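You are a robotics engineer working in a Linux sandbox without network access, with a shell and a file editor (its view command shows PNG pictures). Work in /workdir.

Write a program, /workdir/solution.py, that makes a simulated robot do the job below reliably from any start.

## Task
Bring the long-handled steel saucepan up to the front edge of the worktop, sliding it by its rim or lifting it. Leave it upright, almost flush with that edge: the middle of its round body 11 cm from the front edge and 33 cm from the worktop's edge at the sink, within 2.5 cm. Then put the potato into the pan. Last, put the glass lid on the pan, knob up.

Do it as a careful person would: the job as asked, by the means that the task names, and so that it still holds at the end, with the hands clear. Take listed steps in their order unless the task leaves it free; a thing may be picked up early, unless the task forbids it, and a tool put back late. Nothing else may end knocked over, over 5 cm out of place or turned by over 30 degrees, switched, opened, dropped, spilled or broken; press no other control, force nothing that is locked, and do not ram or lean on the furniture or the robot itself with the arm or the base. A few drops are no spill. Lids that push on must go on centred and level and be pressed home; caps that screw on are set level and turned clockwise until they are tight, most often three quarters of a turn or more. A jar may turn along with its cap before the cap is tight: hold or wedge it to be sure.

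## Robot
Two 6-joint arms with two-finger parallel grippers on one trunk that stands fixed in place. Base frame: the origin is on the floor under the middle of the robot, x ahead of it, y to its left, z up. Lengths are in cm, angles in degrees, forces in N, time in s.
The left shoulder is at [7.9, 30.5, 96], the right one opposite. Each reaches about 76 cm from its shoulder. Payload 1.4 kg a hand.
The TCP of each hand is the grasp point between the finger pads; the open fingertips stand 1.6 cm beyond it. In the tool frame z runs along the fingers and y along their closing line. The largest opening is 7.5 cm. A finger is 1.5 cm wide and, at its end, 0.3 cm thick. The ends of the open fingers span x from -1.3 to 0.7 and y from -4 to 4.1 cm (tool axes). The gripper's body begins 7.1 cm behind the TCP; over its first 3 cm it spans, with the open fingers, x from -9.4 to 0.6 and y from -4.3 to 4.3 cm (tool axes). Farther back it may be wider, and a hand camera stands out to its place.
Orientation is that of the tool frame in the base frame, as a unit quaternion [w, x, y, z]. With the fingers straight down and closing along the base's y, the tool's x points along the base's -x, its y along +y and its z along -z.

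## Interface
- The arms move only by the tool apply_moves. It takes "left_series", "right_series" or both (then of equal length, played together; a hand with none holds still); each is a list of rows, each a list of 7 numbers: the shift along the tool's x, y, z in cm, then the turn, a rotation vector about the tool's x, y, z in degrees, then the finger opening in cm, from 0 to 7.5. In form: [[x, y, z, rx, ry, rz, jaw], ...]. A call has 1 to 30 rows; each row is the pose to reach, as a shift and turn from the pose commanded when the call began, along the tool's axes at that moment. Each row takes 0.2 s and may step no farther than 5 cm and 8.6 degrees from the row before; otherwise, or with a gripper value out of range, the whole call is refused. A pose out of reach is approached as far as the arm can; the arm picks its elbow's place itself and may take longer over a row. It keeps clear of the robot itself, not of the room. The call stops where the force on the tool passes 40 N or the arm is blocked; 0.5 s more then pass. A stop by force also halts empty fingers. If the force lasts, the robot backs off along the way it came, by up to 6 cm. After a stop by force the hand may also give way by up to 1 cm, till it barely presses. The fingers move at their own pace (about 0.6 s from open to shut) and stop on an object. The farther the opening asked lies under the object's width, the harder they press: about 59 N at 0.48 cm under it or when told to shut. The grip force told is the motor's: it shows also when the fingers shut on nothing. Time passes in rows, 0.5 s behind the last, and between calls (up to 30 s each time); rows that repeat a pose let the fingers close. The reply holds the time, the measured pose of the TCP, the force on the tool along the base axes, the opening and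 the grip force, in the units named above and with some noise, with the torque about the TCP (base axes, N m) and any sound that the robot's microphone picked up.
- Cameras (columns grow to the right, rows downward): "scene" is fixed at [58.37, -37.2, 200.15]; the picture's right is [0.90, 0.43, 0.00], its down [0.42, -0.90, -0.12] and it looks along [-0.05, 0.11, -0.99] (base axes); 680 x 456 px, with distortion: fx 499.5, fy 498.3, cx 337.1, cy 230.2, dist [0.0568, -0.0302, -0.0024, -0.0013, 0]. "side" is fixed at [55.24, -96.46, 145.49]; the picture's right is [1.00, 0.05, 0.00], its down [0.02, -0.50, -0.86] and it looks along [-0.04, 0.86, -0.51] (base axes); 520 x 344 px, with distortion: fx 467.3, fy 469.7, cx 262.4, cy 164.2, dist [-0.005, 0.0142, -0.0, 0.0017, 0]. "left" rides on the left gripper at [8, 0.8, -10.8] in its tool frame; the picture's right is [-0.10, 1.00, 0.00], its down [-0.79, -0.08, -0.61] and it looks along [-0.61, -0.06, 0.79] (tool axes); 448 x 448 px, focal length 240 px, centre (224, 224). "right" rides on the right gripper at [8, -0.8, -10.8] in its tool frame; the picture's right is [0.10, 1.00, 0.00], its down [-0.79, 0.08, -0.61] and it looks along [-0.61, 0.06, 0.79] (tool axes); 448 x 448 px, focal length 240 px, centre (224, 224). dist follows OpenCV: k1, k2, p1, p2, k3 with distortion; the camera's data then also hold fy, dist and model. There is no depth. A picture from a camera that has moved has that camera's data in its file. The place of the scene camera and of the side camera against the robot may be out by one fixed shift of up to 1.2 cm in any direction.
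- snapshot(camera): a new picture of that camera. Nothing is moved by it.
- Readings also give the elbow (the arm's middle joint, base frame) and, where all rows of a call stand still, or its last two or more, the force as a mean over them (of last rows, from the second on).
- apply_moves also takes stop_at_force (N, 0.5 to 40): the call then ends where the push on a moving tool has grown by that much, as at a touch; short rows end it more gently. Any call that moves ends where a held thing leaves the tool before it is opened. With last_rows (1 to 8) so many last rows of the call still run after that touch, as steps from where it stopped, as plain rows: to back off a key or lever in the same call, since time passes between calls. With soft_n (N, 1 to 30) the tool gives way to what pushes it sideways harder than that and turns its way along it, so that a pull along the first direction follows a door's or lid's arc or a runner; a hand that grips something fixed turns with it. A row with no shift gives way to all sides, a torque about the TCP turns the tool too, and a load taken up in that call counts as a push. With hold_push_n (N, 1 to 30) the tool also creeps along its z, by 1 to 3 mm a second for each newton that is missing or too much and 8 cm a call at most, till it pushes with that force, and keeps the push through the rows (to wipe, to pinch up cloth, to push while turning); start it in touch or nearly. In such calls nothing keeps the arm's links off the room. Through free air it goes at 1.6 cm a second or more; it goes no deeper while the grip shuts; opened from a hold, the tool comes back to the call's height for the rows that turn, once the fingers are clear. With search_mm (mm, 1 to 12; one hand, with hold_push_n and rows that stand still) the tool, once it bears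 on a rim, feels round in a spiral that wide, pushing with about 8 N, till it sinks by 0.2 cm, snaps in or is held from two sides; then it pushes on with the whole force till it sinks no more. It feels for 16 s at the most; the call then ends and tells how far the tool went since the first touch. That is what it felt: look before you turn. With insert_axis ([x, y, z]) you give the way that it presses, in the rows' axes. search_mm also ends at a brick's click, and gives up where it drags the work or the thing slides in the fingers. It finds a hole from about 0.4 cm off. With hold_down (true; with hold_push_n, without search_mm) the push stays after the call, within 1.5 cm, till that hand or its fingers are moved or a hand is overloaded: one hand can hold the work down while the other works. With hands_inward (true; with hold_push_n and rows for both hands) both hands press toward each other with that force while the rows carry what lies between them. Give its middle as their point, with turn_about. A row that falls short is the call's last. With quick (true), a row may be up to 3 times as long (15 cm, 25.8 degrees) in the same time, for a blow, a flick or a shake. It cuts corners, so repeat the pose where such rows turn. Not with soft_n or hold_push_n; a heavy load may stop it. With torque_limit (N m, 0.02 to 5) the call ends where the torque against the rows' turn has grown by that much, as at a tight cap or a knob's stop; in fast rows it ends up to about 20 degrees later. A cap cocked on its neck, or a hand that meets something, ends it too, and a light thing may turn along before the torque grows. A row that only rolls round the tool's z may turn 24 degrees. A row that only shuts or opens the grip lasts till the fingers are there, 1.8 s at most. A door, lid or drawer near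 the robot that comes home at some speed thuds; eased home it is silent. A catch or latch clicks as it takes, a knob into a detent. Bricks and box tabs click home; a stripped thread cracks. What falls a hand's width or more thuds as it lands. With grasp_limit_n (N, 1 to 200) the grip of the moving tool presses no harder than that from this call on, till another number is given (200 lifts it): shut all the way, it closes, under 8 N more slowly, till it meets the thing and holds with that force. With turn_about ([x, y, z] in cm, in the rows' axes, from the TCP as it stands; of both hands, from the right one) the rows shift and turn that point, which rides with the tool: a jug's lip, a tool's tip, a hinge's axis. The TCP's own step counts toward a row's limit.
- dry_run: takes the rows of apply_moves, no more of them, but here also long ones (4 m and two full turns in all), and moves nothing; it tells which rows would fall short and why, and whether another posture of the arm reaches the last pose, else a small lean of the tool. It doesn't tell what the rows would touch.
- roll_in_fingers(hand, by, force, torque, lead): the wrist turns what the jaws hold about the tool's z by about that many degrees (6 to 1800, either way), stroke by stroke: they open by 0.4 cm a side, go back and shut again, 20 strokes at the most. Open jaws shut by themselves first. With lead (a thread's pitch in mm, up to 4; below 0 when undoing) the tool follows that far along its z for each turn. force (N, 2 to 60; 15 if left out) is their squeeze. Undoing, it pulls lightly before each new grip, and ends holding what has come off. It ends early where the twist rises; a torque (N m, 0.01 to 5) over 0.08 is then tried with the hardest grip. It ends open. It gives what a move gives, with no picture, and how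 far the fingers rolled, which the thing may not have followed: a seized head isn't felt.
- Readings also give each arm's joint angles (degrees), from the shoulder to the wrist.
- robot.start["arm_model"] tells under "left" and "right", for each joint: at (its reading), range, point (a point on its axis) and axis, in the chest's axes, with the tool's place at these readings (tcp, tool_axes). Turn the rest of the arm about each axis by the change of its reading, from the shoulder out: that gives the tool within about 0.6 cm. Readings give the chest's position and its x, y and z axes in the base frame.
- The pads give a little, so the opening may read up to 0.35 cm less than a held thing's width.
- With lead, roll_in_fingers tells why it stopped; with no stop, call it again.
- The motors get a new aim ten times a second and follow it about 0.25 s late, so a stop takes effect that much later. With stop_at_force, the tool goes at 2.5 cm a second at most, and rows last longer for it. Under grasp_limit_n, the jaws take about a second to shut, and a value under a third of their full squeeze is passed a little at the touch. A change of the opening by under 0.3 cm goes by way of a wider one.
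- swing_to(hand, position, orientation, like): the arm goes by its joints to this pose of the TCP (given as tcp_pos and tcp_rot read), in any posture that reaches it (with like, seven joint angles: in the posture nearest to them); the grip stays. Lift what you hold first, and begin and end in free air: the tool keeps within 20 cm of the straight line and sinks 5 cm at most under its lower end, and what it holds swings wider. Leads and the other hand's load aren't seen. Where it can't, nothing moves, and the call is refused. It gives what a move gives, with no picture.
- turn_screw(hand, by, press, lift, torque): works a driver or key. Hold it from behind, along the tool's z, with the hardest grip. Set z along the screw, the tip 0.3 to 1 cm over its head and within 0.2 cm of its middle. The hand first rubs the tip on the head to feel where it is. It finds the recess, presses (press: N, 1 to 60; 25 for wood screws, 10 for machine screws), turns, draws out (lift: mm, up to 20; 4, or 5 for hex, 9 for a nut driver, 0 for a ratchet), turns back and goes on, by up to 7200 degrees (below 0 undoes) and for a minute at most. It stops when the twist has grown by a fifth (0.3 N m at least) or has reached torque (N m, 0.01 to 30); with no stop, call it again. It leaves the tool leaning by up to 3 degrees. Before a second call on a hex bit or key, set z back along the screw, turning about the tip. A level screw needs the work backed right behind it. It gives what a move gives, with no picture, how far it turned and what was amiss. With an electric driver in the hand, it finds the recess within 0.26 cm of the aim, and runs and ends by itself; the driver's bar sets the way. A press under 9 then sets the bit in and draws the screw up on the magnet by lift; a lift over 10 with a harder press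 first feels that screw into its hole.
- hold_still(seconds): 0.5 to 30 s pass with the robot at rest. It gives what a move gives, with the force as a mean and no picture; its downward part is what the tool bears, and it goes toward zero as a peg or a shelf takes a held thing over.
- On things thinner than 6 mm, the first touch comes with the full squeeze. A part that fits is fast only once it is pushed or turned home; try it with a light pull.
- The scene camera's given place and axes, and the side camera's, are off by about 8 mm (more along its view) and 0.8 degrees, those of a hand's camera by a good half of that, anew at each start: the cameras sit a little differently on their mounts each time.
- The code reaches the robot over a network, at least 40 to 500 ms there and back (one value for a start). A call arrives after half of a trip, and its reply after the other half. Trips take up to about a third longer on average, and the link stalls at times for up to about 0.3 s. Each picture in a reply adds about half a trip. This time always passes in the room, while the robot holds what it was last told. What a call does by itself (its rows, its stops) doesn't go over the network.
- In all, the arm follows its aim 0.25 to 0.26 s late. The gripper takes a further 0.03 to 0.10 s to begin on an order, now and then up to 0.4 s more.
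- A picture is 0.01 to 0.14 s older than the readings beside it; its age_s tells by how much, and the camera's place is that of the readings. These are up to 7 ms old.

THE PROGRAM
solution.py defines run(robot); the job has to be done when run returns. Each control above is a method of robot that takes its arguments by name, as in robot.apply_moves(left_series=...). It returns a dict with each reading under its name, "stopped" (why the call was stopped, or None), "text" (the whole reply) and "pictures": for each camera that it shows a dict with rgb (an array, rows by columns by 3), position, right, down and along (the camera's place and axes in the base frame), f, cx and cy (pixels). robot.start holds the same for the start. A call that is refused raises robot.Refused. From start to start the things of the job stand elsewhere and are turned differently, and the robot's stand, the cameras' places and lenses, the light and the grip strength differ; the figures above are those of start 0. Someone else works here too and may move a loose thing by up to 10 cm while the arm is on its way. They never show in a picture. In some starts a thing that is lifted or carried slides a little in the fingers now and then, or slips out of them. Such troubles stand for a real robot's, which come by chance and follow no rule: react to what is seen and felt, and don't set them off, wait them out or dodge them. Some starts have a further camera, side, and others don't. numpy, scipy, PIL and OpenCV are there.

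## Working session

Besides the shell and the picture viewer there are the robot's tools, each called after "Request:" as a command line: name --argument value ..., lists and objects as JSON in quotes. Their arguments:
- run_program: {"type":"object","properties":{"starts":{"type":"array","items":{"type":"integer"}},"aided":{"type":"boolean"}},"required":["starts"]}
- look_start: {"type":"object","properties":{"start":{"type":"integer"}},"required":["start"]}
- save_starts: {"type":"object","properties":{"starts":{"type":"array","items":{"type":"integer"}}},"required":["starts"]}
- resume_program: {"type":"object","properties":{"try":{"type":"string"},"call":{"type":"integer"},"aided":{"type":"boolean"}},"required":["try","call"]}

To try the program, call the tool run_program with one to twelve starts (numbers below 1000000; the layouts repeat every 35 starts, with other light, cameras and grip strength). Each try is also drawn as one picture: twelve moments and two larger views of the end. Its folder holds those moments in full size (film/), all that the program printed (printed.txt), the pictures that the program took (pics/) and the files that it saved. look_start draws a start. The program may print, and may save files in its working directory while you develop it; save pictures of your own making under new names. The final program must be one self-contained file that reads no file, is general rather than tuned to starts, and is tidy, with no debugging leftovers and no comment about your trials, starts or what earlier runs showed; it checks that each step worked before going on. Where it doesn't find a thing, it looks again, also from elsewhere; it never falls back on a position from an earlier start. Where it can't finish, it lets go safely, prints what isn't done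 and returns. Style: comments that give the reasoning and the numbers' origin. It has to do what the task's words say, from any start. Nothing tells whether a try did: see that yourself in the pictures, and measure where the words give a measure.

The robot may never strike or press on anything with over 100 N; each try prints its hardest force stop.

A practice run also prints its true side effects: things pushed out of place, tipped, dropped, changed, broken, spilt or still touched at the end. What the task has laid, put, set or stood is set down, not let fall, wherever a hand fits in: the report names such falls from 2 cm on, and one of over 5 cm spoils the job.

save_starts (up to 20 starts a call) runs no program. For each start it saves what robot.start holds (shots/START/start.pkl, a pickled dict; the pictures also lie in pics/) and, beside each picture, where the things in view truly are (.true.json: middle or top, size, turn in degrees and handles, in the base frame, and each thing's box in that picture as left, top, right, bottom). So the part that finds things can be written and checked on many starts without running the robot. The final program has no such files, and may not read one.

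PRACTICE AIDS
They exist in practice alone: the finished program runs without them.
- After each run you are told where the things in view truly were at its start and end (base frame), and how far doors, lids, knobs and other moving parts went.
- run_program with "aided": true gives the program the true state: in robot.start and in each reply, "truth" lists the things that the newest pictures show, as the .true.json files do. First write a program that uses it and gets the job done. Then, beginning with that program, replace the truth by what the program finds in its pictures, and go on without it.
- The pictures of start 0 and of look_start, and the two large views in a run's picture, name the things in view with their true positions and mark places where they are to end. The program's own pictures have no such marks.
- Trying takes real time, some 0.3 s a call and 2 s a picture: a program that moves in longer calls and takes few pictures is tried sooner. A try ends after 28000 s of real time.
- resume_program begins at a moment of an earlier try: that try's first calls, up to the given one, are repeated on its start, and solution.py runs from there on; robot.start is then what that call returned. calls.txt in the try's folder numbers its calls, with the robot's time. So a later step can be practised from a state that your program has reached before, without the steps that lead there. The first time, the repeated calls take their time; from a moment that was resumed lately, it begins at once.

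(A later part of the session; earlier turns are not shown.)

```bash
cd /workdir; sed -n 520,900p solution.py
```

```text
        out = wrist @ ahead - self.shoulder_out - last * np.sin(pitch)
        up = wrist[2] - last * np.cos(pitch)
        cosine = (out ** 2 + up ** 2 - upper ** 2 - fore ** 2) / (2 * upper * fore)
        elbow = np.arccos(np.clip(cosine, -1, 1))
        shoulder = np.arctan2(out, up) - np.arctan2(fore * np.sin(elbow), upper + fore * np.cos(elbow))
        unrolled = ahead * np.cos(pitch) - UP * np.sin(pitch)
        return np.degrees([shoulder, elbow, pitch - shoulder - elbow,
                           np.arcsin(np.clip(fingers @ left, -1, 1)),
                           np.arctan2(axes[:, 1] @ unrolled, axes[:, 0] @ unrolled)])

    def slack(self, point, axes):
        """Degrees left to the nearest joint limit; below 0 the pose is out of reach."""
        angles = self.joint_angles(point, axes)
        return min((angles - self.limits[:, 0]).min(), (self.limits[:, 1] - angles).min())

    def leaned(self, point, axes):
        """These axes, leaned outward just enough: high or far, the hand can't point down."""
        hinge = unit(self.toward(point) - 90)
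        leans = (turn(hinge * lean) @ axes for lean in range(0, 80, 2))
        return next((lean for lean in leans if self.slack(point, lean) > 3), axes)

    def play(self, rows, aim=None, **options):
        """Every motion passes here, so a lost load or a stop is never overlooked."""
        options[self.side + "_series"] = np.array(rows, float).tolist()
        self.readings = self.robot.apply_moves(**options)
        self.aim = (self.point, self.axes) if self.readings["stopped"] else aim or self.aim
        if self.load and self.width < self.load.least_width:
            name, self.load = self.load.name, None
            raise Setback(f"the {name} slipped out of the fingers")
        if self.readings["stopped"]:
            raise Setback(self.readings["stopped"])

    def move(self, point, axes=None, step=3.0):
        """Change the commanded pose by what the measured one lacks, so sag stays made up for."""
        axes = self.axes if axes is None else axes
        roll = self.joint_angles(self.point, self.axes)[4] - self.joint_angles(point, axes)[4]
        if abs(roll) > 150:    # the shorter way round may lead through the wrist's stop
            self.move(self.point, self.axes @ turn([0, 0, np.sign(roll) * 90]))
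        shift, change = point - self.point, axes @ self.axes.T
        aim_point, aim_axes = self.aim
        lag = aim_point - self.point, self.axes.T @ aim_axes
        row = np.r_[shift @ aim_axes, turn_vector(change) @ aim_axes]
        count = max(length(row[:3]) / step, length(row[3:]) / min(7, 3 * step))
        count = int(np.clip(np.ceil(count), 1, 30))
        rows = [[*row * (i + 1) / count, self.jaw] for i in range(count)]
        self.play(rows, (aim_point + shift, change @ aim_axes))
        if "out of reach" in self.readings["text"]:    # the command then ends where the arm did
            self.aim = self.point + lag[0], self.axes @ lag[1]

    def settle(self, point, axes, step=3.0, within=0.2):
        """Go to a pose in free air, and take out what friction and load leave undone."""
        for _ in range(4):
            self.move(point, axes, step)
            askew = length(turn_vector(axes @ self.axes.T))    # 6 degrees are 1 cm at the lid's edge
            if max(length(self.point - point), askew / 6) < within:
                return
        if length(self.point - point) > within + 1:
            raise Setback(f"the {self.side} hand does not get to its place")

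    def reach_in(self, point, axes, step):
        """Go down to a pose and tell if it was reached.

        Friction leaves the hand up to 2 cm short, which the next move takes out. A hand that
        is short by more, or still is after that, has landed on something and isn't pushed on.
        """
        self.move(point, axes, step)
        for within, short in ((0.25, 3), (0.5, 1.2)):
            if length(self.point - point) > within and self.point[2] < point[2] + short:
                self.move(point, axes)
        return length(self.point - point) < 1

    def rise(self, z):
        if z > self.point[2] + 1:
            self.move(at(self.point, z), self.leaned(at(self.point, z), self.axes))

    def travel(self, point, axes):
        """With an empty hand: up, across and down."""
        above = at(point, max(TRAVEL_Z, point[2]))
        self.rise(TRAVEL_Z)
        self.move(above, self.leaned(above, axes))
        self.settle(point, self.leaned(point, axes), within=0.5)

    def grip(self, force):
        self.jaw = 0
        self.play([[0] * 7] * 4, grasp_limit_n=force)
        return self.width

    def release(self, opening=OPEN):
        self.jaw, self.load = opening, None
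        self.play([[0] * 6 + [opening]] * 3)

    def park(self):
        if not self.parked:
            self.rise(TOP + 11)
            self.rise(TRAVEL_Z)
            self.jaw = OPEN
            self.move(*self.rest)
            self.aim = self.point, self.axes

    def look(self):
        """A view from the hand's camera, put right on its mount by where it sees the fingers."""
        view = View(self.robot.snapshot(camera=self.side)["pictures"][self.side], self.point)
        if self.width > OPEN - 0.15 and len(self.finger_fits) < 3:
            found = fit(view, finger_outline, self.point, 0.4, 0.3, self.axes)
            self.finger_fits.append((found.score, *(found.point - self.point) @ self.axes))
        score, *offset = max(self.finger_fits, default=(0, 0, 0, 0))
        if score > 0.35:
            view.eye -= self.axes @ offset
        return view


# ---------------------------------------------------------------- choosing grips
#
# Each planner tries a range of poses. Their merit rises with the slack in the joints and
# the hand's clearance, up to what the arm's errors call for, and falls with the hand's tilt.

PINCH_DEPTH = 1.4    # the TCP under the rim: past its flare, on the straight wall


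class Things(namedtuple("Things", "goal pan handle potato potato_heading lid lid_axes")):
    """pan is the middle of its rim, potato its middle, lid the middle of its foot."""

    @property
    def filled(self):
        return apart(self.potato, self.pan) < WALL_R

    @property
    def covered(self):
        return self.lid[2] > RIM_Z - 2

    @property
    def knob(self):
        return self.lid + KNOB_H * self.lid_axes[:, 2]

    def in_pans_way(self, point, radius):
        return to_segment(point[..., :2], self.pan[:2], self.goal[:2]) < PAN_R + radius

    def potato_to_handle(self):
        end = self.pan + HANDLE_END * unit(self.handle)
        return to_segment(self.potato[:2], self.pan[:2], end[:2])


def clearance(point, axes, jaw, things, touching=None):
    """The least gap between the hand, taken as a set of balls, and what it is not to touch."""
    h = jaw / 2
    sides = [(-0.3, h + 0.2, 1, 0.6), (-0.6, h + 0.4, -1, 0.8), (-0.4, h + 0.9, -3.5, 1),
             (-2.2, h + 0.7, -3.5, 1), (-0.4, h + 1.8, -6.2, 1), (-4, h + 1.5, -6.2, 1),
             (-0.9, 2.8, -8.6, 1.5), (-4.4, 2.8, -8.6, 1.5), (-7.9, 2.8, -8.6, 1.5)]
    middle = [(-0.9, 0, -8.6, 1.5), (-7.9, 0, -8.6, 1.5), (-4.4, 0, -13, 3.5), (-4.4, 0, -18, 4.5),
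              (2, 0, -11.5, 1), (4.5, 0, -11.2, 1.2), (8.3, 0, -11.2, 2.4)]    # body, wrist, camera
    balls = np.vstack([sides, np.array(sides) * [1, -1, 1, 1], middle])
    points, fingers = point + balls[:, :3] @ axes.T, balls[:, 2] > -5
    z = points[:, 2]

    def over_disc(middle, radius, top):
        return np.hypot((apart(points, middle) - radius).clip(0), (z - top).clip(0))

    wall = np.hypot(apart(points, things.pan) - 8.55, (z - RIM_Z).clip(0)) - 0.35
    along = unit(things.handle)
    gaps = [np.where(fingers, np.inf, z - TOP),
            np.where(fingers & (touching == "pan"), np.inf, wall),
            to_segment(points, things.pan + PAN_R * along - UP, things.pan + 24.5 * along - UP) - 1.2]
    if touching != "potato":
        gaps.append(over_disc(things.potato, 1.9, things.potato[2]) - POTATO[2] / 2)
    if touching != "lid":
        dome, knob = (LID_R, things.lid[2] + 2.5), (2, things.lid[2] + 5.8)
        gaps += [over_disc(things.lid, *dome), over_disc(things.lid, *knob)]
    return (np.min(gaps, axis=0) - balls[:, 3]).min()


def best_of(options, what):
    """Options are tuples that begin with their merit."""
    if not options:
        raise Setback(f"neither arm reaches {what}")
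    return max(options, key=lambda option: option[0])[1:]


def slid(things, point, axes, swing, part):
    """The pose of a hand on the pan, and the things, that part of the way to the goal."""
    turned = turn(UP * swing * part)
    pan = things.pan + at(things.goal - things.pan, 0) * part
    there = things._replace(pan=pan, handle=things.handle + swing * part)
    return pan + turned @ (point - things.pan), turned @ axes, there


def slide_margins(arm, point, axes, things):
    """Slack in the joints, with room to rise off the rim, and the hand's clearance."""
    slack = min(arm.slack(point, axes), arm.slack(point + 4 * UP, axes) + 5)
    return slack, clearance(point, axes, 5, things, "pan") if slack > 5 else 0


def plan_slide(arms, things):
    """An arm, its pinch on the rim and the pan's turn on the way; empty if it is too far off.

    Far out the hand can't point down, so it straddles the wall and is tilted along it. The
    turn takes the handle away from the potato. A pull along the wall makes the pan swivel
    in the pinch and lag by 2 cm, so the slide should end square to the wall.
    """
    options = []
    way = at(things.goal - things.pan, 0)
    swing_cost = 0.04 if length(way) > 12 else 0.15
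    for arm, side, off, tilt in itertools.product(arms, (1, -1), range(-20, 91, 10), range(10, 76, 5)):
        heading = arm.toward(things.pan) + side * off
        axes = tool(heading, tilt)
        point = things.pan + WALL_R * unit(heading + 90 * side) - PINCH_DEPTH * UP
        if slide_margins(arm, point, axes, things)[1] < 0.5:
            continue
        for handle in {np.clip(things.handle, -90, 0), *range(-90, 1, 15)}:    # over free worktop
            swing = wrap(handle - things.handle)
            stages = [slid(things, point, axes, swing, part) for part in np.linspace(0, 1, 4)]
            slack, gap = np.min([slide_margins(arm, *stage) for stage in stages], axis=0)
            if gap > 0.5:
                along_wall = abs(unit(heading + swing) @ unit(bearing(way)))
                free = 0 if things.filled else min(stages[-1][2].potato_to_handle(), 15)
                merit = (0.3 * min(slack, 20) + 3 * min(gap, 2.5) + free
                         - 0.1 * tilt - swing_cost * abs(swing) - 8 * along_wall ** 2)
                options.append((merit - arm.handicap, arm, point, axes, swing))
    return options and best_of(options, "the pan's rim")


def plan_draw(arm, things):
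    """A pose with the half-open fingers laid over the pan's near rim, and a pull from there.

    The steeper they lie, the better they hook; they cross the rim 3 cm from their tips.
    """
    options = []
    for off, tilt in itertools.product(range(-20, 21, 10), range(50, 81, 2)):
        heading = arm.toward(things.pan) + off
        axes, pull = tool(heading, tilt), -7 * unit(heading)
        point = things.pan - WALL_R * unit(heading) - axes @ [0.65, 0, -1.4]
        gap = min(clearance(point + way, axes, 4, things._replace(pan=things.pan + way), "pan")
                  for way in (0, pull))
        slack = arm.slack(point + 2 * UP, axes)    # stretched out, the hand reads 2 cm too high
        if slack > -3 and gap > 0:
            merit = 0.3 * min(slack, 12) + min(gap, 2) - 0.2 * tilt - 0.02 * abs(off)
            options.append((merit, point, axes, pull))
    return best_of(options, "the pan's rim")


def half_height(turned):
    """Half the potato's height, with its length along the first column of turned."""
    return length(turned[2] * POTATO) / 2


def plan_potato(arms, things, into_pan):
    """An arm, its axes for a grip across the potato, and its pose in the pan."""
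    options = []
    lying = turn(UP * things.potato_heading)
    for arm in arms:
        picks, puts = [], []
        for flip, tilt, lean in itertools.product((0, 180), range(-30, 51, 5), range(-30, 31, 5)):
            axes = tool(things.potato_heading + flip, tilt) @ turn([lean, 0, 0])
            back = things.potato - 5 * axes[:, 2]
            slack = min(arm.slack(things.potato, axes), arm.slack(back, axes) + 3)
            if slack > 6:
                gap = min(clearance(p, axes, OPEN, things, "potato") for p in (things.potato, back))
                if gap > -0.3:
                    merit = 0.2 * min(slack, 15) + 3 * min(gap, 2) - 0.06 * abs(tilt) - 0.2 * abs(lean)
                    picks.append((merit - arm.handicap, axes))
        heading = arm.toward(things.pan)
        for tilt, roll, short in itertools.product(range(0, 41, 5), range(-60, 61, 30), (0, 1, 2)):
            axes = tool(heading, tilt, roll)
            point = at(things.pan, FLOOR_Z + POTATO[2] / 2) - short * unit(heading)
            slack = arm.slack(point + UP, axes)
            if slack > 4:
                gap = min(clearance(p, arm.leaned(p, axes), OPEN, things, "potato")
                          for p in (point, point + 3 * UP))
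                askew = np.degrees(abs(axes[2, 1]))
                merit = 0.2 * min(slack, 12) + 5 * min(gap, 1.5) - 0.05 * tilt - 0.2 * askew
                puts.append((merit - 0.3 * short, -short * unit(heading), axes))
        if not into_pan:
            options += [(merit, arm, axes, None, None) for merit, axes in picks]
            continue
        for pick, put in itertools.product(picks, puts):
            on_end = half_height(put[2] @ pick[1].T @ lying) - POTATO[2] / 2
            options.append((pick[0] + put[0] - 3 * on_end, arm, pick[1], put[1], put[2]))
    return best_of(options, "the potato")


class LidAim(namedtuple("LidAim", "seat axes rim error viewpoint")):
    """The TCP's pose that seats the held lid; the rim and the hand's error as seen from a viewpoint."""

    @property
    def lookout(self):
        """From the seat back toward the camera, till it sees the whole rim through the glass."""
        way = self.axes @ CAMERA + (KNOB_H - 1) * UP
        return self.seat + at(0.45 * way, max(0.45 * way[2], 3.2))


def plan_lid(arms, things, onto_pan):
    """An arm, and its axes in the lid's frame where that is and where it goes, equally tilted.

    Beyond a tilt of 45 degrees the camera sinks toward the lid's plane and sees it poorly.
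    """
    options = []
    here, there = (things.knob, things.lid_axes), (things.pan + (KNOB_H - SEAT_DEPTH) * UP, np.eye(3))
    for arm, tilt in itertools.product(arms, range(26, 63, 2)):
        ends = []
        for point, frame in (here, there) if onto_pan else (here,):
            choices = []
            for off in range(-60, 61, 15):
                axes = tool(arm.toward(point) + off, tilt)
                slack = min(arm.slack(p, frame @ axes) for p in (point, point + 2 * UP))
                gap = clearance(point, frame @ axes, OPEN, things, "lid") if slack > 3 else 0
                if gap > 0:
                    choices.append((0.3 * min(slack, 15) + 3 * min(gap, 2.5) - 0.01 * abs(off), axes))
            ends.append(max(choices, key=lambda choice: choice[0], default=None))
        if all(ends):
            merit = ends[0][0] + ends[-1][0] - 0.1 * tilt - 0.5 * max(tilt - 45, 0)
            options.append((merit - arm.handicap, arm, ends[0][1], ends[-1][1]))
    return best_of(options, "the lid's knob")


# ---------------------------------------------------------------- the job

class Job:
    def __init__(self, robot):
        self.robot = robot
        self.arms = [Arm(robot, "left"), Arm(robot, "right")]
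        self.corner = None          # of the worktop, with its heading, as the scene camera has it
        self.seen = None            # the things, as the scene camera has them
        self.shift = np.zeros(3)    # from there to where the hands find them
        self.leeway = 4.5           # the most that shift can be: 3 from the scene, 1.5 from a hand
        self.rough = False          # only a hand has seen the pan, which adds 1.5 cm of doubt
        self.slides = 0
        self.brought = set()        # what was carried toward the pan, and so may be in or on it
        self.seated = False         # the lid was seen to lie level in the pan's rim

    @property
    def things(self):
        """The things, where the hands find them."""
        names = "goal", "pan", "potato", "lid"
        return self.seen._replace(**{name: getattr(self.seen, name) + self.shift for name in names})

    def on_worktop(self, places):
        """From distances to the front edge and to the sink, and heights over the worktop."""
        corner, heading = self.corner
        return corner + places @ turn(UP * heading).T

    def arm_nearest(self, point):
        return min(self.arms, key=lambda arm: apart(arm.base, point))

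    # Looking

    def views(self, found):
        """Ever more views: each with the places it can judge, and its shift against the scene's."""
        stretch = grid(np.arange(2, 52, 0.8), np.arange(0, 80, 0.8))    # from the sink to the rack
        for _ in range(2):
            view = View(self.robot.snapshot(camera="scene")["pictures"]["scene"])
            self.corner = self.corner or find_corner(view)
            if self.corner:
                yield view, self.on_worktop(stretch), 0
        if not self.corner:    # no other camera has enough of both edges in view
            raise Setback("the worktop's edges are not to be seen")
        yield from self.look_into_pan(found)

        # The hands look round. Their misread tilt spoils what they see beyond 42 cm.
        places = self.on_worktop(stretch) + self.shift
        for reach, arm in itertools.product((27, 42), self.arms):
            for heading in (-35, 0, 35):
                spot = at(arm.base + reach * unit(heading), TOP + 24)
                if apart(places, spot).min() < 20:
                    arm.travel(spot, tool(heading, 25))
                    view = arm.look()
                    yield view, places[apart(places, view.eye) < 42], self.shift
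            arm.park()
        yield from self.look_into_pan(found)

    def look_into_pan(self, found):
        """Its wall may have hidden the potato, and a lid on it may not have stood out."""
        if "pan" in found:
            pan = found["pan"] + self.shift
            arm = self.arm_nearest(pan)
            arm.travel(at(pan - 6 * unit(arm.toward(pan)), RIM_Z + 8), tool(arm.toward(pan), 10))
            yield arm.look(), around(at(pan, TOP), 5), self.shift
            arm.park()

    def survey(self):
        """Find all things afresh. What one view doesn't show is looked for in the next."""
        found = {}
        for view, places, shift in self.views(found):
```

```bash
cd /workdir; sed -n 900,1272p solution.py
```

```text
        for view, places, shift in self.views(found):
            pan, lid = find_pan_and_lid(view, places, "lid" in self.brought)
            potato = find_potato(view, places + POTATO[2] / 2 * UP)
            if pan and "pan" not in found:
                found["pan"] = at(levelled(view, pan)[0] - shift, RIM_Z)
                found["handle"] = find_handle(view, pan)
                self.rough = view.pivot is not None
            if lid and "lid" not in found:
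                found.update(lid=at(levelled(view, lid)[0] - shift, TOP), lid_axes=np.eye(3))
                if pan and apart(lid.point, pan.point) < PAN_R + 3:
                    # It lies on the pan. The potato was seen in there; now the knob hides it.
                    found.update(lid=at(found["pan"] + lid.point - pan.point, RIM_Z - SEAT_DEPTH),
                                 potato=at(found["pan"], self.seen.potato[2]), potato_heading=0)
                elif pan and angle_between(lid.axes[:, 2], pan.axes[:, 2]) > 20:
                    lid = propped(Fit(found["pan"]), bearing(lid.point - pan.point))
                    found.update(lid=lid.point, lid_axes=lid.axes)
            if "pan" in found and "lid" in found and found["lid"][2] == TOP:
                if apart(found["lid"], found["pan"]) < SIDE_BY_SIDE:
                    del found["lid"]    # from straight above, a covered pan can pass for a lone lid
            if potato and "potato" not in found:
                found.update(potato=potato[0] - shift, potato_heading=potato[1])
            if "potato" not in self.brought and "potato" in found and "pan" in found:
                if apart(found["potato"], found["pan"]) < PAN_R:
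                    del found["potato"]    # the steel mirrors the wooden floor
            missing = [name for name in ("pan", "potato", "lid") if name not in found]
            if not missing:
                break
        else:
            raise Setback(f"the {' and the '.join(missing)} can't be found")
        self.seen = Things(self.on_worktop(np.array([FROM_FRONT, FROM_SINK, 0])), **found)
        if not self.seen.covered:
            self.seated = False
        if self.seen.lid[2] == TOP:
            self.brought = {"potato"} if self.seen.filled else set()
        if self.seated:    # the lid then tells the pan's place better than the rim it hides
            self.seen = self.seen._replace(pan=at(self.seen.lid, RIM_Z))
        self.shift = self.shift / 2    # it may hold a move that a thing made between two looks

    def sight(self, view, name, outline, guess=None, least=IN_VIEW, axis=UP):
        """Find the pan or the lid in a hand's picture: its place, and the hand's error."""
        found = locate(view, outline, guess or Fit(getattr(self.things, name)), 7, least)
        if found is None:
            raise Setback(f"the {name} is not where it was")
        point, error = levelled(view, found, axis)
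        self.confirm(name, point)
        return point, error

    def confirm(self, name, point):
        """Take a hand camera's word for a thing's place, as far as the cameras can disagree."""
        shift = at(point - getattr(self.seen, name), 0)
        if max(length(shift), length(shift - self.shift)) > self.leeway:
            self.leeway += 1    # if it keeps happening, the cameras do disagree that much
            raise Setback(f"the {name} has been moved")
        self.shift = shift

    # The pan

    def slide_pan(self):
        """Pinch the rim and drag the pan to its place, with the hand keeping its height."""
        plan = plan_slide(self.arms, self.things)
        arm = plan[0] if plan else self.arm_nearest(self.things.pan)
        heading = arm.toward(self.things.pan)
        arm.travel(at(self.things.pan, TRAVEL_Z) - 12 * unit(heading), tool(heading, 35))
        rim, error = self.sight(arm.look(), "pan", pan_outline)
        things = self.things
        plan = plan_slide([arm], things)
        if not plan:
            self.draw_pan(arm, rim)
            return
        _, point, axes, swing = plan
        point, axes = point + (rim[2] - RIM_Z) * UP, error.T @ axes

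        # A last look before going down, from 5 cm over the rim; only part of it is in view.
        arm.jaw = 5.5
        arm.travel(point + at(-4 * axes[:, 2], max(5.5, 7 - (axes @ CAMERA)[2])), axes)
        view = arm.look()
        again = locate(view, pan_outline, expected(view, rim, error), least=HALF_HIDDEN)
        if again is None or apart(levelled(view, again)[0], rim) > 2.5:
            raise Setback("the pan is not where it was")

        # The wall with its flare is 0.5 to 1.1 cm thick; a harder pinch on it tips the pan.
        if not arm.reach_in(point, axes, 1.2) or not 0.15 < arm.grip(30) < 2:
            raise Setback("the fingers missed the pan's rim")
        point, axes = arm.point, arm.axes
        for part in (0.5, 1):
            target, turned, _ = slid(things, point, axes, swing, part)
            arm.move(target, turned, 1.2)
        if apart(arm.point, target) > 0.6:
            arm.move(target, turned)
        arm.release(4.5)
        self.slides += 1

    def draw_pan(self, arm, rim):
        """Draw a pan that is too far off to pinch by its near rim; the next look tells how far."""
        point, axes, pull = plan_draw(arm, self.things)
        point = point + (rim[2] - RIM_Z) * UP
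        arm.jaw = 4
        arm.travel(point + 3 * UP, axes)
        arm.reach_in(point - 0.3 * UP, axes, 1)    # so that the fingers bear lightly on it
        arm.move(arm.point + pull, axes, 0.7)
        arm.settle(arm.point + 4 * UP, axes, 1, within=1)

    # The potato

    def pick_potato(self, into_pan):
        """Grip it across its width, looking again at each stage of the approach."""
        arm, axes, *_ = plan_potato(self.arms, self.things, into_pan)
        point = self.things.potato
        arm.travel(at(point - 5 * axes[:, 2], RIM_Z + 5), axes)
        for back in (5.5, 2.8, 0):
            view = arm.look()
            found = find_potato(view, around(point, 3 + back / 2))
            if found is None or apart(found[0], point) > 1.5 + back:
                raise Setback("the potato is not where it was")
            point = found[0]
            if back > 5:
                self.confirm("potato", point)
                _, axes, *put = plan_potato([arm], self.things, into_pan)
            if back:
                arm.settle(point - back * axes[:, 2], axes, 2)

        # The opening must lie between the potato's height and its width, give or take 0.6 cm.
        if not arm.reach_in(point, axes, 0.8) or not 4.8 < arm.grip(40) < 7.3:
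            raise Setback("the fingers missed the potato")
        arm.load = Load("potato", POTATO[0] / 2, 3.5, arm.point, arm.axes)
        return arm, *put

    def put_potato(self):
        arm, offset, axes = self.pick_potato(True)
        self.brought.add("potato")
        grip = arm.load
        high = RIM_Z + 6    # it hangs at most 4.5 cm under the TCP
        arm.settle(at(grip.point, high), arm.leaned(at(grip.point, high), grip.axes), 2, within=1)
        over = at(self.things.pan + offset, high) - 3 * unit(arm.toward(self.things.pan))
        arm.settle(over, arm.leaned(over, axes), 2, within=0.5)
        rim, error = self.sight(arm.look(), "pan", pan_outline, least=HALF_HIDDEN)

        # Down to the pan's floor, so that it is set there and doesn't fall.
        turned = axes @ grip.axes.T @ turn(UP * self.seen.potato_heading)
        height = half_height(turned) + grip.point[2] - self.seen.potato[2]
        point = rim + offset + (FLOOR_Z - RIM_Z + height) * UP
        way = [(p, arm.leaned(p, error.T @ axes)) for p in (at(point, high - 1), point + 4 * UP, point)]
        for pose in way:
            arm.move(*pose, 1.2)
        if arm.point[2] > point[2] + 0.3:
            arm.move(*way[-1])
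        if length(arm.point - point) > 2:
            raise Setback("the potato does not get down into the pan")
        arm.release()
        for pose in way[1::-1]:
            arm.move(*pose, 1.5)

    # The lid

    def pick_lid(self, onto_pan):
        """Grip the knob's head (4 cm wide) square to the lid, also if that lies askew."""
        arm, axes, _ = plan_lid(self.arms, self.things, onto_pan)
        knob, frame = self.things.knob, self.things.lid_axes
        over = knob - frame @ (6 * unit(bearing(axes[:, 2])) - 4.8 * UP)
        arm.travel(at(over, max(over[2], RIM_Z + 4)), frame @ axes)
        guess = Fit(self.things.lid, frame)
        foot, error = self.sight(arm.look(), "lid", lid_outline, guess, axis=frame[:, 2])
        _, axes, put_axes = plan_lid([arm], self.things, onto_pan)
        knob = foot + KNOB_H * frame[:, 2]    # at the height that this hand reads for it
        found = Fit(knob - KNOB_H * frame[:, 2] @ error, error.T @ frame)
        near = knob - frame @ (2 * unit(bearing(axes[:, 2])) - 2.5 * UP)
        arm.settle(near, found.axes @ axes, 2, within=0.5)
        for _ in range(3):
            found = locate(arm.look(), lid_outline, found)
            if found is None or length(found.point + KNOB_H * found.axes[:, 2] - knob) > 2:
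                raise Setback("the lid is not where it was")
            knob = found.point + KNOB_H * found.axes[:, 2]
            if length(knob - arm.point) < 0.3:
                break
            arm.move(knob, found.axes @ axes, 1)
        self.seated = False
        if not 3.3 < arm.grip(200) < 4.5:    # the hardest grip, or the lid swings on its knob
            raise Setback("the fingers missed the lid's knob")
        arm.load = Load("lid", LID_R, 1.5, arm.point + (TOP + KNOB_H - self.seen.knob[2]) * UP,
                        frame.T @ arm.axes, found.axes[:, 2] @ arm.axes)
        return arm, put_axes

    def aim_lid(self, arm, aim, close=False):
        """Renew the aim for the held lid. With close, None if no rim shows under the lid.

        Lid and rim come from one picture, so the errors of hand and camera cancel, as does
        any slide of the knob in the fingers. Only a misread heading stays, as level circles
        don't show it; it puts the lid up to 0.6 cm to one side. From close over the pan,
        where the lid hides most of the rim, just that is measured.
        """
        view = arm.look()
        up = arm.axes @ arm.load.axis
        lid = locate(view, lid_outline, Fit(arm.point - KNOB_H * up, turn_onto(UP, up)))
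        if lid is None:
            raise Setback("the lid does not sit well in the fingers")
        view.erase(lid_outline, lid)
        pan = expected(view, aim.rim, aim.error)
        if close:
            found = fit(view, pan_outline, pan.point, [0.15, 0.15, 0.05], 0.1, pan.axes)
            side = arm.axes[:, 1]
            if found.score < 0.15:
                return None
            rim = aim.rim + side * (side @ (found.point - pan.point))
        else:
            rim, error = self.sight(view, "pan", pan_outline, pan, least=HALF_HIDDEN)
            aim = aim._replace(rim=rim, error=error, viewpoint=(arm.point, arm.axes))
        level = turn_onto(lid.axes[:, 2], aim.error[2])
        seat = rim - SEAT_DEPTH * UP - aim.error @ level @ (lid.point - arm.point)
        return aim._replace(seat=seat, axes=level @ arm.axes)

    def line_up_lid(self, arm, aim):
        """Level the lid and look again, till the aim stays as it is."""
        for _ in range(4):
            arm.settle(aim.lookout, aim.axes, 2, within=0.4)
            aim = self.aim_lid(arm, aim)
            if length(turn_vector(aim.axes @ arm.axes.T)) < 2 and length(aim.lookout - arm.point) < 1:
                break
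        return aim

    def put_lid(self):
        arm, axes = self.pick_lid(True)
        self.brought.add("lid")
        grip, things, start = arm.load, self.things, arm.point
        axes = turn(UP * (bearing(axes[:, 2]) - bearing(grip.axes[:, 2]))) @ grip.axes

        # The grip has told how far the hand's height and tilt are misread: up to 3 cm and 7 degrees.
        rim = things.pan + (grip.point[2] - TOP - KNOB_H) * UP
        aim = LidAim(rim + (KNOB_H - SEAT_DEPTH) * UP, axes, rim, turn_onto(axes @ grip.axis, UP), None)

        arm.settle(start + 2 * UP, arm.axes, 1, within=0.7)    # off its support, before any turn
        if not things.covered:    # come up 3 cm clear of the pan's flared rim
            lacking = PAN_R + LID_R + 3 - apart(start, things.pan)
            start += max(lacking, 0) * unit(bearing(start - things.pan))
        high = at(start, aim.lookout[2] + 1.5)    # room for the lid to tilt, if the hand has to lean
        arm.settle(high, arm.leaned(high, grip.axes), 2, within=0.7)
        aim = self.line_up_lid(arm, aim)

        # If no rim shows from close by, the pan may have been moved: back to where all of it is seen.
        arm.settle(aim.seat + 2 * UP, aim.axes, 1.5, within=0.3)
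        aim = self.aim_lid(arm, aim, close=True) or self.line_up_lid(arm, aim)

        # The rim's flare centres the lid from 0.4 cm off; the last step presses it home.
        arm.settle(aim.seat + 1.8 * UP, aim.axes, 1.5, within=0.15)
        for height in (0.6, -0.1, -0.3):
            arm.move(aim.seat + height * UP, aim.axes, 0.5)
        arm.release()
        self.check_seat(arm, aim)

    def check_seat(self, arm, aim):
        """Compare the lid with the rim, as that was seen from the same spot.

        A lid caught on the rim lies 4 degrees askew, 0.8 cm aside and 0.3 cm high. These three
        signs then add up to 3; for a seated lid the fit's noise makes about 1 at most.
        """
        arm.settle(*aim.viewpoint, 1.5, within=0.4)
        view = arm.look()
        home = expected(view, aim.rim - SEAT_DEPTH * UP, aim.error)
        lid = locate(view, lid_outline, home)
        if lid is None:
            raise Setback("the lid is not to be seen on the pan")
        askew, off = angle_between(lid.axes[:, 2], home.axes[:, 2]), lid.point - home.point
        if askew / 4 + length(off[:2]) / 0.8 + off[2] / 0.3 > 1.7:
            raise Setback("the lid does not lie level in the rim")
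        self.seated = True

    # Making room, and getting out of trouble

    def set_aside(self, arm):
        """Set the load down at the nearest free place that is off the pan's way.

        The worktop is bare for 26 cm from its front edge and 77 cm from the sink.
        """
        load, things = arm.load, self.things
        other, room = (things.lid, LID_R) if load.name == "potato" else (things.potato, POTATO[0] / 2)
        edge = load.radius + 2
        places = grid(np.arange(edge, 26.5 - load.radius), np.arange(edge, 77 - load.radius))
        places = self.on_worktop(places + (load.point[2] - TOP) * UP) + self.shift
        free = ~things.in_pans_way(places, load.radius + 3.5) & (apart(places, other) > edge + room)
        for place in sorted(places[free], key=lambda place: apart(place, load.point)):
            axes = turn(UP * (arm.toward(place) - arm.toward(load.point))) @ load.axes
            if arm.slack(place + UP, axes) > 2 and clearance(place, axes, OPEN, things, load.name) > 1:
                break
        else:
            place, axes = load.point, load.axes
        blocked = (to_segment(things.pan[:2], arm.point[:2], place[:2]) < PAN_R + load.radius + 1
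                   or any(clearance(p + 2 * UP, axes, OPEN, things, load.name) < 0
                          for p in np.linspace(at(arm.point, place[2]), place, 8)))
        z = place[2] + (RIM_Z - TOP + 2.5 if blocked else 2)
        for p, r in ((at(arm.point, max(z, arm.point[2])), arm.axes), (at(place, z), axes)):
            arm.settle(p, arm.leaned(p, r), 1.5, within=0.7)
        for _ in range(2):
            arm.move(place - 0.1 * UP, axes, 1)
        arm.release()
        arm.move(arm.point - 3 * axes[:, 2] + UP, step=1.5)

    def move_lid_aside(self):
        self.set_aside(self.pick_lid(False)[0])

    def move_potato_aside(self):
        self.set_aside(self.pick_potato(False)[0])

    def clear_hands(self):
        """Set down what is held, let go, and get out of the scene camera's view."""
        for arm in self.arms:
            if arm.load:
                self.set_aside(arm)
            elif arm.jaw == 0:
                arm.release(min(arm.width + 4, OPEN))
            arm.park()

    # Deciding

    def pan_placed(self):
        """The task allows 2.5 cm and the look is good to 0.5; ask for less while it comes cheap."""
        allowed = 1 + 0.2 * self.slides + 0.4 * self.seen.filled + 0.3 * self.seated
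        return apart(self.seen.pan, self.seen.goal) < min(allowed, 2) + 1.5 * self.rough

    def next_step(self):
        """The first of the task's steps that the last look shows undone, or making room for it."""
        seen = self.seen
        under_handle = not seen.filled and seen.potato_to_handle() < 6    # no room for the fingers
        if not self.pan_placed() or (under_handle and self.slides < 4):
            if seen.in_pans_way(seen.lid, LID_R + 1):
                return self.move_lid_aside
            if not seen.filled and seen.in_pans_way(seen.potato, POTATO[0] / 2):
                return self.move_potato_aside
            return self.slide_pan
        if not seen.filled:
            return self.put_potato
        return None if self.seated else self.put_lid

    def take(self, step):
        """Take a step; if it fails, that counts against the arm at work."""
        try:
            step()
        except Setback:
            for arm in self.arms:
                arm.setbacks += not arm.parked
            raise
        for arm in self.arms:
            arm.setbacks = 0

    def give_up(self):
        undone = [text for done, text in (
            (self.seen and self.pan_placed(), "the pan is not at the front edge"),
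            (self.seen and self.seen.filled, "the potato is not in the pan"),
            (self.seated, "the lid is not on the pan")) if not done]
        for _ in range(3):
            try:
                self.clear_hands()
                break
            except (Setback, self.robot.Refused) as trouble:
                print("While letting go:", trouble)
        print("Not done:", "; ".join(undone) or "the last look could not confirm the result")


def run(robot):
    job = Job(robot)
    for rounds_left in range(15, -1, -1):    # three steps, and ample room to mend them
        try:
            job.clear_hands()
            job.survey()
            job.clear_hands()
            step = job.next_step()
            if step is None:
                print("Done: the pan stands at the front edge, with the potato in it and the lid on.")
                return
            if rounds_left:
                job.take(step)
        except (Setback, robot.Refused) as trouble:
            print("Looking again:", trouble)
    job.give_up()
```

Request:
run_program --starts '[2036,2037,2038,2039,2040,2041,2042,2043,2044,2045,2046,2047]'

```text
start 2036: the program ran to its end; ended at 140 s after 93 calls; force stops 0; side effects: none; picture: runs/037_start2036/film.png
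truly, at the start (base frame, cm): saucepan middle [70.1, -25.8, 94.9], turned -90.0 degrees; long worktop top [47.0, 27.0, 90.0], turned -90.0 degrees; potato middle [45.1, -39.8, 92.6], turned 168.0 degrees; saucepan lid middle [50.0, 8.0, 92.9], turned -90.0 degrees; dishwasher start button middle [35.4, -38.6, 79.1], slid to -0.0 (shut 0.0, open 0.2); dishwasher program dial middle [34.5, -10.8, 79.7], turned to 0.0 degrees (shut 0.0, open 240.0); cutlery drawer middle [53.2, 45.5, 72.7], slid to 0.0 (shut 0.0, open 46.0); bottle brush middle [63.5, 15.0, 93.2], turned -92.0 degrees
truly, at the end (base frame, cm): saucepan middle [50.4, -20.1, 94.9], turned -42.0 degrees; long worktop top [47.0, 27.0, 90.0], turned -90.0 degrees; potato middle [44.1, -14.5, 93.1], turned -154.0 degrees; saucepan lid middle [44.2, -14.5, 101.6], turned -113.0 degrees
truly, parts that move: dishwasher start button slides from 0 (shut) to 2 (open) mm: -0 at the start, -0 to -0 on the way, -0 at the end; dishwasher program dial turns from 0 (shut) to 240 (open) degrees: 0 at the start, 0 to 0 on the way, 0 at the end; cutlery drawer slides from 0 (shut) to 460 (open) mm: 0 at the start, 0 to 0 on the way, 0 at the end
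Done: the pan stands at the front edge, with the potato in it and the lid on.

start 2037: the program ran to its end; ended at 193 s after 102 calls; force stops 0; side effects: none; picture: runs/037_start2037/film.png
truly, at the start (base frame, cm): saucepan middle [69.5, -24.7, 94.9], turned -90.0 degrees; long worktop top [47.0, 37.0, 90.0], turned -90.0 degrees; potato middle [54.5, -30.6, 92.6], turned 101.0 degrees; saucepan lid middle [49.3, 8.4, 92.9], turned -91.0 degrees; dishwasher start button middle [35.4, -28.5, 79.1], slid to -0.0 (shut 0.0, open 0.2); cutlery drawer middle [53.2, 55.5, 72.7], slid to 0.0 (shut 0.0, open 46.0); bottle brush middle [63.5, 25.0, 93.2], turned -92.0 degrees
truly, at the end (base frame, cm): saucepan middle [51.0, -8.0, 94.9], turned -31.0 degrees; long worktop top [47.0, 37.0, 90.0], turned -90.0 degrees; potato middle [43.8, -3.5, 93.1], turned 38.0 degrees; saucepan lid middle [44.1, -3.7, 101.6], turned -113.0 degrees
truly, parts that move: dishwasher start button slides from 0 (shut) to 2 (open) mm: -0 at the start, -0 to -0 on the way, -0 at the end; cutlery drawer slides from 0 (shut) to 460 (open) mm: 0 at the start, 0 to 0 on the way, 0 at the end; dishwasher program dial turns from 0 (shut) to 240 (open) degrees: 0 at the start, 0 to 0 on the way, 0 at the end
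Looking again: the lid has been moved
Done: the pan stands at the front edge, with the potato in it and the lid on.

start 2038: the program ran to its end; ended at 143 s after 91 calls; force stops 0; side effects: none; picture: runs/037_start2038/film.png
truly, at the start (base frame, cm): saucepan middle [72.8, -14.6, 94.9], turned -90.0 degrees; long worktop top [52.0, 47.0, 90.0], turned -90.0 degrees; potato middle [52.9, -21.7, 92.6], turned 175.0 degrees; saucepan lid middle [55.0, 28.0, 92.9], turned -90.0 degrees; dishwasher power button middle [40.4, 15.1, 79.1], slid to -0.0 (shut 0.0, open 0.2); dishwasher program dial middle [39.5, 9.3, 79.7], turned to 0.0 degrees (shut 0.0, open 240.0); bottle brush middle [68.5, 35.0, 93.2], turned -92.0 degrees
truly, at the end (base frame, cm): saucepan middle [54.8, -0.1, 94.9], turned -47.0 degrees; long worktop top [52.0, 47.0, 90.0], turned -90.0 degrees; potato middle [49.7, 6.5, 93.1], turned -134.0 degrees; saucepan lid middle [49.1, 5.9, 101.5], turned -113.0 degrees
truly, parts that move: dishwasher power button slides from 0 (shut) to 2 (open) mm: -0 at the start, -0 to -0 on the way, -0 at the end; dishwasher program dial turns from 0 (shut) to 240 (open) degrees: 0 at the start, 0 to 0 on the way, 0 at the end; cutlery drawer slides from 0 (shut) to 460 (open) mm: 0 at the start, 0 to 0 on the way, 0 at the end; dishwasher start button slides from 0 (shut) to 2 (open) mm: -0 at the start, -0 to -0 on the way, -0 at the end
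Done: the pan stands at the front edge, with the potato in it and the lid on.

start 2039: the program ran to its end; ended at 165 s after 94 calls; force stops 0; side effects: none; picture: runs/037_start2039/film.png
truly, at the start (base frame, cm): saucepan middle [66.9, -21.3, 94.9], turned -90.0 degrees; long worktop top [47.0, 42.0, 90.0], turned -90.0 degrees; potato middle [42.3, -29.9, 92.6], turned 87.0 degrees; saucepan lid middle [49.7, 27.9, 92.9], turned -90.0 degrees; dishwasher start button middle [35.4, -23.6, 79.1], slid to -0.0 (shut 0.0, open 0.2); bottle brush middle [63.5, 30.0, 93.2], turned -92.0 degrees; cutlery drawer middle [53.2, 60.5, 72.7], slid to 0.0 (shut 0.0, open 46.0); dish brush middle [70.5, 27.0, 92.0], turned -86.0 degrees
truly, at the end (base frame, cm): saucepan middle [48.6, -6.2, 94.9], turned -60.0 degrees; long worktop top [47.0, 42.0, 90.0], turned -90.0 degrees; potato middle [45.3, 1.4, 93.1], turned 45.0 degrees; saucepan lid middle [44.4, 0.9, 101.6], turned -138.0 degrees
truly, parts that move: dishwasher start button slides from 0 (shut) to 2 (open) mm: -0 at the start, -0 to -0 on the way, -0 at the end; cutlery drawer slides from 0 (shut) to 460 (open) mm: 0 at the start, 0 to 0 on the way, 0 at the end; dishwasher program dial turns from 0 (shut) to 240 (open) degrees: 0 at the start, 0 to 0 on the way, 0 at the end
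Looking again: the lid is not where it was
Done: the pan stands at the front edge, with the potato in it and the lid on.

start 2040: the program ran to its end; ended at 170 s after 85 calls; force stops 0; side effects: none; picture: runs/037_start2040/film.png
truly, at the start (base frame, cm): saucepan middle [66.7, -25.5, 94.9], turned -90.0 degrees; long worktop top [42.0, 27.0, 90.0], turned -90.0 degrees; potato middle [46.2, -41.8, 92.6], turned -70.0 degrees; saucepan lid middle [45.0, 8.0, 92.9], turned -90.0 degrees; dishwasher start button middle [30.4, -38.6, 79.1], slid to -0.0 (shut 0.0, open 0.2); bottle brush middle [58.5, 15.0, 93.2], turned -92.0 degrees; cutlery drawer middle [48.2, 45.5, 72.7], slid to 0.0 (shut 0.0, open 46.0); dish brush middle [65.5, 12.0, 92.0], turned -86.0 degrees; dishwasher program dial middle [29.5, -10.8, 79.7], turned to 0.0 degrees (shut 0.0, open 240.0)
truly, at the end (base frame, cm): saucepan middle [44.6, -19.8, 94.9], turned -43.0 degrees; long worktop top [42.0, 27.0, 90.0], turned -90.0 degrees; potato middle [37.3, -14.8, 93.1], turned 29.0 degrees; saucepan lid middle [38.5, -14.1, 101.5], turned -92.0 degrees
truly, parts that move: dishwasher start button slides from 0 (shut) to 2 (open) mm: -0 at the start, -0 to -0 on the way, -0 at the end; cutlery drawer slides from 0 (shut) to 460 (open) mm: 0 at the start, 0 to 0 on the way, 0 at the end; dishwasher program dial turns from 0 (shut) to 240 (open) degrees: 0 at the start, 0 to 0 on the way, 0 at the end
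Done: the pan stands at the front edge, with the potato in it and the lid on.

start 2041: the program ran to its end; ended at 151 s after 94 calls; force stops 0; side effects: none; picture: runs/037_start2041/film.png
truly, at the start (base frame, cm): saucepan middle [68.3, -19.5, 94.9], turned -90.0 degrees; long worktop top [52.0, 37.0, 90.0], turned -90.0 degrees; potato middle [49.1, -28.7, 92.6], turned -78.0 degrees; saucepan lid middle [52.9, 23.4, 92.9], turned -177.0 degrees; dishwasher start button middle [40.4, -28.5, 79.1], slid to -0.0 (shut 0.0, open 0.2); dishwasher power button middle [40.4, 5.1, 79.1], slid to -0.0 (shut 0.0, open 0.2); bottle brush middle [68.5, 25.0, 93.2], turned -92.0 degrees; cutlery drawer middle [58.2, 55.5, 72.7], slid to 0.0 (shut 0.0, open 46.0)
truly, at the end (base frame, cm): saucepan middle [54.9, -9.7, 94.9], turned -42.0 degrees; long worktop top [52.0, 37.0, 90.0], turned -90.0 degrees; potato middle [49.2, -3.4, 93.1], turned -144.0 degrees; saucepan lid middle [48.7, -4.1, 101.5], turned 154.0 degrees
truly, parts that move: dishwasher start button slides from 0 (shut) to 2 (open) mm: -0 at the start, -0 to -0 on the way, -0 at the end; dishwasher power button slides from 0 (shut) to 2 (open) mm: -0 at the start, -0 to -0 on the way, -0 at the end; cutlery drawer slides from 0 (shut) to 460 (open) mm: 0 at the start, 0 to 0 on the way, 0 at the end; dishwasher program dial turns from 0 (shut) to 240 (open) degrees: 0 at the start, 0 to 0 on the way, 0 at the end
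Done: the pan stands at the front edge, with the potato in it and the lid on.

start 2042: the program ran to its end; ended at 184 s after 98 calls; force stops 0; side effects: none; picture: runs/037_start2042/film.png
truly, at the start (base frame, cm): saucepan middle [66.6, -26.7, 94.9], turned -90.0 degrees; long worktop top [47.0, 32.0, 90.0], turned -90.0 degrees; potato middle [47.3, -37.0, 92.6], turned -124.0 degrees; saucepan lid middle [49.3, 11.7, 92.9], turned 178.0 degrees; dishwasher start button middle [35.4, -33.5, 79.1], slid to -0.0 (shut 0.0, open 0.2); cutlery drawer middle [53.2, 50.5, 72.7], slid to 0.0 (shut 0.0, open 46.0); dishwasher program dial middle [34.5, -5.7, 79.7], turned to 0.0 degrees (shut 0.0, open 240.0); bottle brush middle [63.5, 20.0, 93.2], turned -92.0 degrees
truly, at the end (base frame, cm): saucepan middle [49.4, -16.0, 94.9], turned -46.0 degrees; long worktop top [47.0, 32.0, 90.0], turned -90.0 degrees; potato middle [43.5, -10.1, 93.1], turned -150.0 degrees; saucepan lid middle [43.6, -10.1, 101.6], turned 148.0 degrees
truly, parts that move: dishwasher start button slides from 0 (shut) to 2 (open) mm: -0 at the start, -0 to -0 on the way, -0 at the end; cutlery drawer slides from 0 (shut) to 460 (open) mm: 0 at the start, 0 to 0 on the way, 0 at the end; dishwasher program dial turns from 0 (shut) to 240 (open) degrees: 0 at the start, 0 to 0 on the way, 0 at the end
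Looking again: the lid is not where it was
Done: the pan stands at the front edge, with the potato in it and the lid on.

start 2043: the program ran to its end; ended at 237 s after 135 calls; force stops 0; side effects: none; picture: runs/037_start2043/film.png
truly, at the start (base frame, cm): saucepan middle [67.3, -15.0, 94.9], turned -90.0 degrees; potato middle [50.2, -26.8, 92.6], turned -62.0 degrees; saucepan lid middle [48.6, 14.1, 92.9], turned 172.0 degrees; dishwasher start button middle [35.4, -23.6, 79.1], slid to -0.0 (shut 0.0, open 0.2); bottle brush middle [63.5, 30.0, 93.2], turned -92.0 degrees; cutlery drawer middle [53.2, 60.5, 72.7], slid to 0.0 (shut 0.0, open 46.0); dish brush middle [70.5, 27.0, 92.0], turned -86.0 degrees
truly, at the end (base frame, cm): saucepan middle [48.5, -6.4, 94.9], turned -47.0 degrees; potato middle [42.1, -1.8, 93.1], turned 46.0 degrees; saucepan lid middle [43.0, -0.3, 101.5], turned 152.0 degrees
truly, parts that move: dishwasher start button slides from 0 (shut) to 2 (open) mm: -0 at the start, -0 to -0 on the way, -0 at the end; cutlery drawer slides from 0 (shut) to 460 (open) mm: 0 at the start, 0 to 0 on the way, 0 at the end; dishwasher program dial turns from 0 (shut) to 240 (open) degrees: 0 at the start, 0 to 0 on the way, 0 at the end; dishwasher power button slides from 0 (shut) to 2 (open) mm: -0 at the start, -0 to -0 on the way, -0 at the end
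Done: the pan stands at the front edge, with the potato in it and the lid on.

start 2044: the program ran to its end; ended at 205 s after 106 calls; force stops 0; side effects: none; picture: runs/037_start2044/film.png
truly, at the start (base frame, cm): saucepan middle [65.6, 9.3, 94.9], turned -90.0 degrees; long worktop top [42.0, 67.0, 90.0], turned -90.0 degrees; potato middle [48.0, -1.0, 92.6], turned 171.0 degrees; saucepan lid middle [45.0, 48.0, 92.9], turned -90.0 degrees; colander tray middle [55.5, -45.5, 85.2], turned -90.0 degrees; dishwasher power button middle [30.4, 35.1, 79.1], slid to -0.0 (shut 0.0, open 0.2); dishwasher program dial middle [29.5, 29.3, 79.7], turned to 0.0 degrees (shut 0.0, open 240.0); waste cover middle [62.2, -44.2, 67.6], turned -90.0 degrees; bottle brush middle [58.5, 55.0, 93.2], turned -92.0 degrees; dish brush middle [65.5, 52.0, 92.0], turned -86.0 degrees
truly, at the end (base frame, cm): saucepan middle [47.5, 22.0, 94.9], turned -26.0 degrees; long worktop top [42.0, 67.0, 90.0], turned -90.0 degrees; potato middle [39.5, 25.5, 93.1], turned 174.0 degrees; saucepan lid middle [39.9, 25.7, 101.5], turned -122.0 degrees; bottle brush middle [58.5, 55.0, 93.2], turned -92.0 degrees; colander tray middle [55.5, -45.5, 85.2], turned -90.0 degrees
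truly, parts that move: dishwasher power button slides from 0 (shut) to 2 (open) mm: -0 at the start, -0 to -0 on the way, -0 at the end; dishwasher program dial turns from 0 (shut) to 240 (open) degrees: 0 at the start, 0 to 0 on the way, 0 at the end; tap spout turns from 0 (shut) to 50 (open) degrees: 0 at the start, 0 to 0 on the way, 0 at the end; tap heat knob turns from 0 (shut) to 70 (open) degrees: 0 at the start, 0 to 0 on the way, 0 at the end; dishwasher start button slides from 0 (shut) to 2 (open) mm: -0 at the start, -0 to -0 on the way, -0 at the end; cutlery drawer slides from 0 (shut) to 460 (open) mm: 0 at the start, 0 to 0 on the way, 0 at the end
Done: the pan stands at the front edge, with the potato in it and the lid on.

start 2045: the program ran to its end; ended at 216 s after 133 calls; force stops 0; side effects: none; picture: runs/037_start2045/film.png
truly, at the start (base frame, cm): saucepan middle [66.7, -33.2, 94.9], turned -90.0 degrees; long worktop top [47.0, 22.0, 90.0], turned -90.0 degrees; potato middle [39.1, -47.7, 92.6], turned 107.0 degrees; saucepan lid middle [48.1, 6.9, 92.9], turned -85.0 degrees; dishwasher start button middle [35.4, -43.5, 79.1], slid to -0.0 (shut 0.0, open 0.2); bottle brush middle [63.5, 10.0, 93.2], turned -92.0 degrees; cutlery drawer middle [53.2, 40.5, 72.7], slid to 0.0 (shut 0.0, open 46.0); dishwasher program dial middle [34.5, -15.7, 79.7], turned to 0.0 degrees (shut 0.0, open 240.0)
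truly, at the end (base frame, cm): saucepan middle [48.2, -26.8, 94.9], turned -68.0 degrees; long worktop top [47.0, 22.0, 90.0], turned -90.0 degrees; potato middle [45.5, -18.8, 93.1], turned -160.0 degrees; saucepan lid middle [45.1, -19.2, 101.5], turned -111.0 degrees
truly, parts that move: dishwasher start button slides from 0 (shut) to 2 (open) mm: -0 at the start, -0 to -0 on the way, -0 at the end; cutlery drawer slides from 0 (shut) to 460 (open) mm: 0 at the start, 0 to 0 on the way, 0 at the end; dishwasher program dial turns from 0 (shut) to 240 (open) degrees: 0 at the start, 0 to 0 on the way, 0 at the end; dishwasher power button slides from 0 (shut) to 2 (open) mm: -0 at the start, -0 to -0 on the way, -0 at the end
Looking again: the pan has been moved
Done: the pan stands at the front edge, with the potato in it and the lid on.

start 2046: the program ran to its end; ended at 151 s after 82 calls; force stops 0; side effects: none; picture: runs/037_start2046/film.png
truly, at the start (base frame, cm): saucepan middle [68.1, -20.4, 94.9], turned -90.0 degrees; long worktop top [47.0, 42.0, 90.0], turned -90.0 degrees; potato middle [43.7, -24.5, 92.6], turned -166.0 degrees; saucepan lid middle [49.5, 20.3, 92.9], turned -91.0 degrees; dishwasher start button middle [35.4, -23.6, 79.1], slid to -0.0 (shut 0.0, open 0.2); dishwasher program dial middle [34.5, 4.3, 79.7], turned to 0.0 degrees (shut 0.0, open 240.0); bottle brush middle [63.5, 30.0, 93.2], turned -92.0 degrees; cutlery drawer middle [53.2, 60.5, 72.7], slid to 0.0 (shut 0.0, open 46.0); dish brush middle [70.5, 27.0, 92.0], turned -86.0 degrees
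truly, at the end (base frame, cm): saucepan middle [49.8, -5.1, 94.9], turned -43.0 degrees; long worktop top [47.0, 42.0, 90.0], turned -90.0 degrees; potato middle [43.6, 0.7, 93.1], turned -137.0 degrees; saucepan lid middle [43.7, 0.5, 101.6], turned -117.0 degrees
truly, parts that move: dishwasher start button slides from 0 (shut) to 2 (open) mm: -0 at the start, -0 to -0 on the way, -0 at the end; dishwasher program dial turns from 0 (shut) to 240 (open) degrees: 0 at the start, 0 to 0 on the way, 0 at the end; cutlery drawer slides from 0 (shut) to 460 (open) mm: 0 at the start, 0 to 0 on the way, 0 at the end
Done: the pan stands at the front edge, with the potato in it and the lid on.

start 2047: the program ran to its end; ended at 155 s after 87 calls; force stops 0; side effects: none; picture: runs/037_start2047/film.png
truly, at the start (base frame, cm): saucepan middle [66.6, -20.7, 94.9], turned -90.0 degrees; long worktop top [47.0, 37.0, 90.0], turned -90.0 degrees; potato middle [39.6, -30.3, 92.6], turned 98.0 degrees; saucepan lid middle [50.0, 18.0, 92.9], turned -90.0 degrees; dishwasher start button middle [35.4, -28.5, 79.1], slid to -0.0 (shut 0.0, open 0.2); dishwasher power button middle [35.4, 5.1, 79.1], slid to -0.0 (shut 0.0, open 0.2); bottle brush middle [63.5, 25.0, 93.2], turned -92.0 degrees; dishwasher program dial middle [34.5, -0.7, 79.7], turned to 0.0 degrees (shut 0.0, open 240.0); dish brush middle [70.5, 22.0, 92.0], turned -86.0 degrees
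truly, at the end (base frame, cm): saucepan middle [47.8, -11.7, 94.9], turned -59.0 degrees; long worktop top [47.0, 37.0, 90.0], turned -90.0 degrees; potato middle [43.5, -4.8, 93.1], turned 40.0 degrees; saucepan lid middle [43.5, -4.7, 101.6], turned -119.0 degrees
truly, parts that move: dishwasher start button slides from 0 (shut) to 2 (open) mm: -0 at the start, -0 to -0 on the way, -0 at the end; dishwasher power button slides from 0 (shut) to 2 (open) mm: -0 at the start, -0 to -0 on the way, -0 at the end; dishwasher program dial turns from 0 (shut) to 240 (open) degrees: 0 at the start, 0 to 0 on the way, 0 at the end; cutlery drawer slides from 0 (shut) to 460 (open) mm: 0 at the start, 0 to 0 on the way, 0 at the end
Done: the pan stands at the front edge, with the potato in it and the lid on.
```

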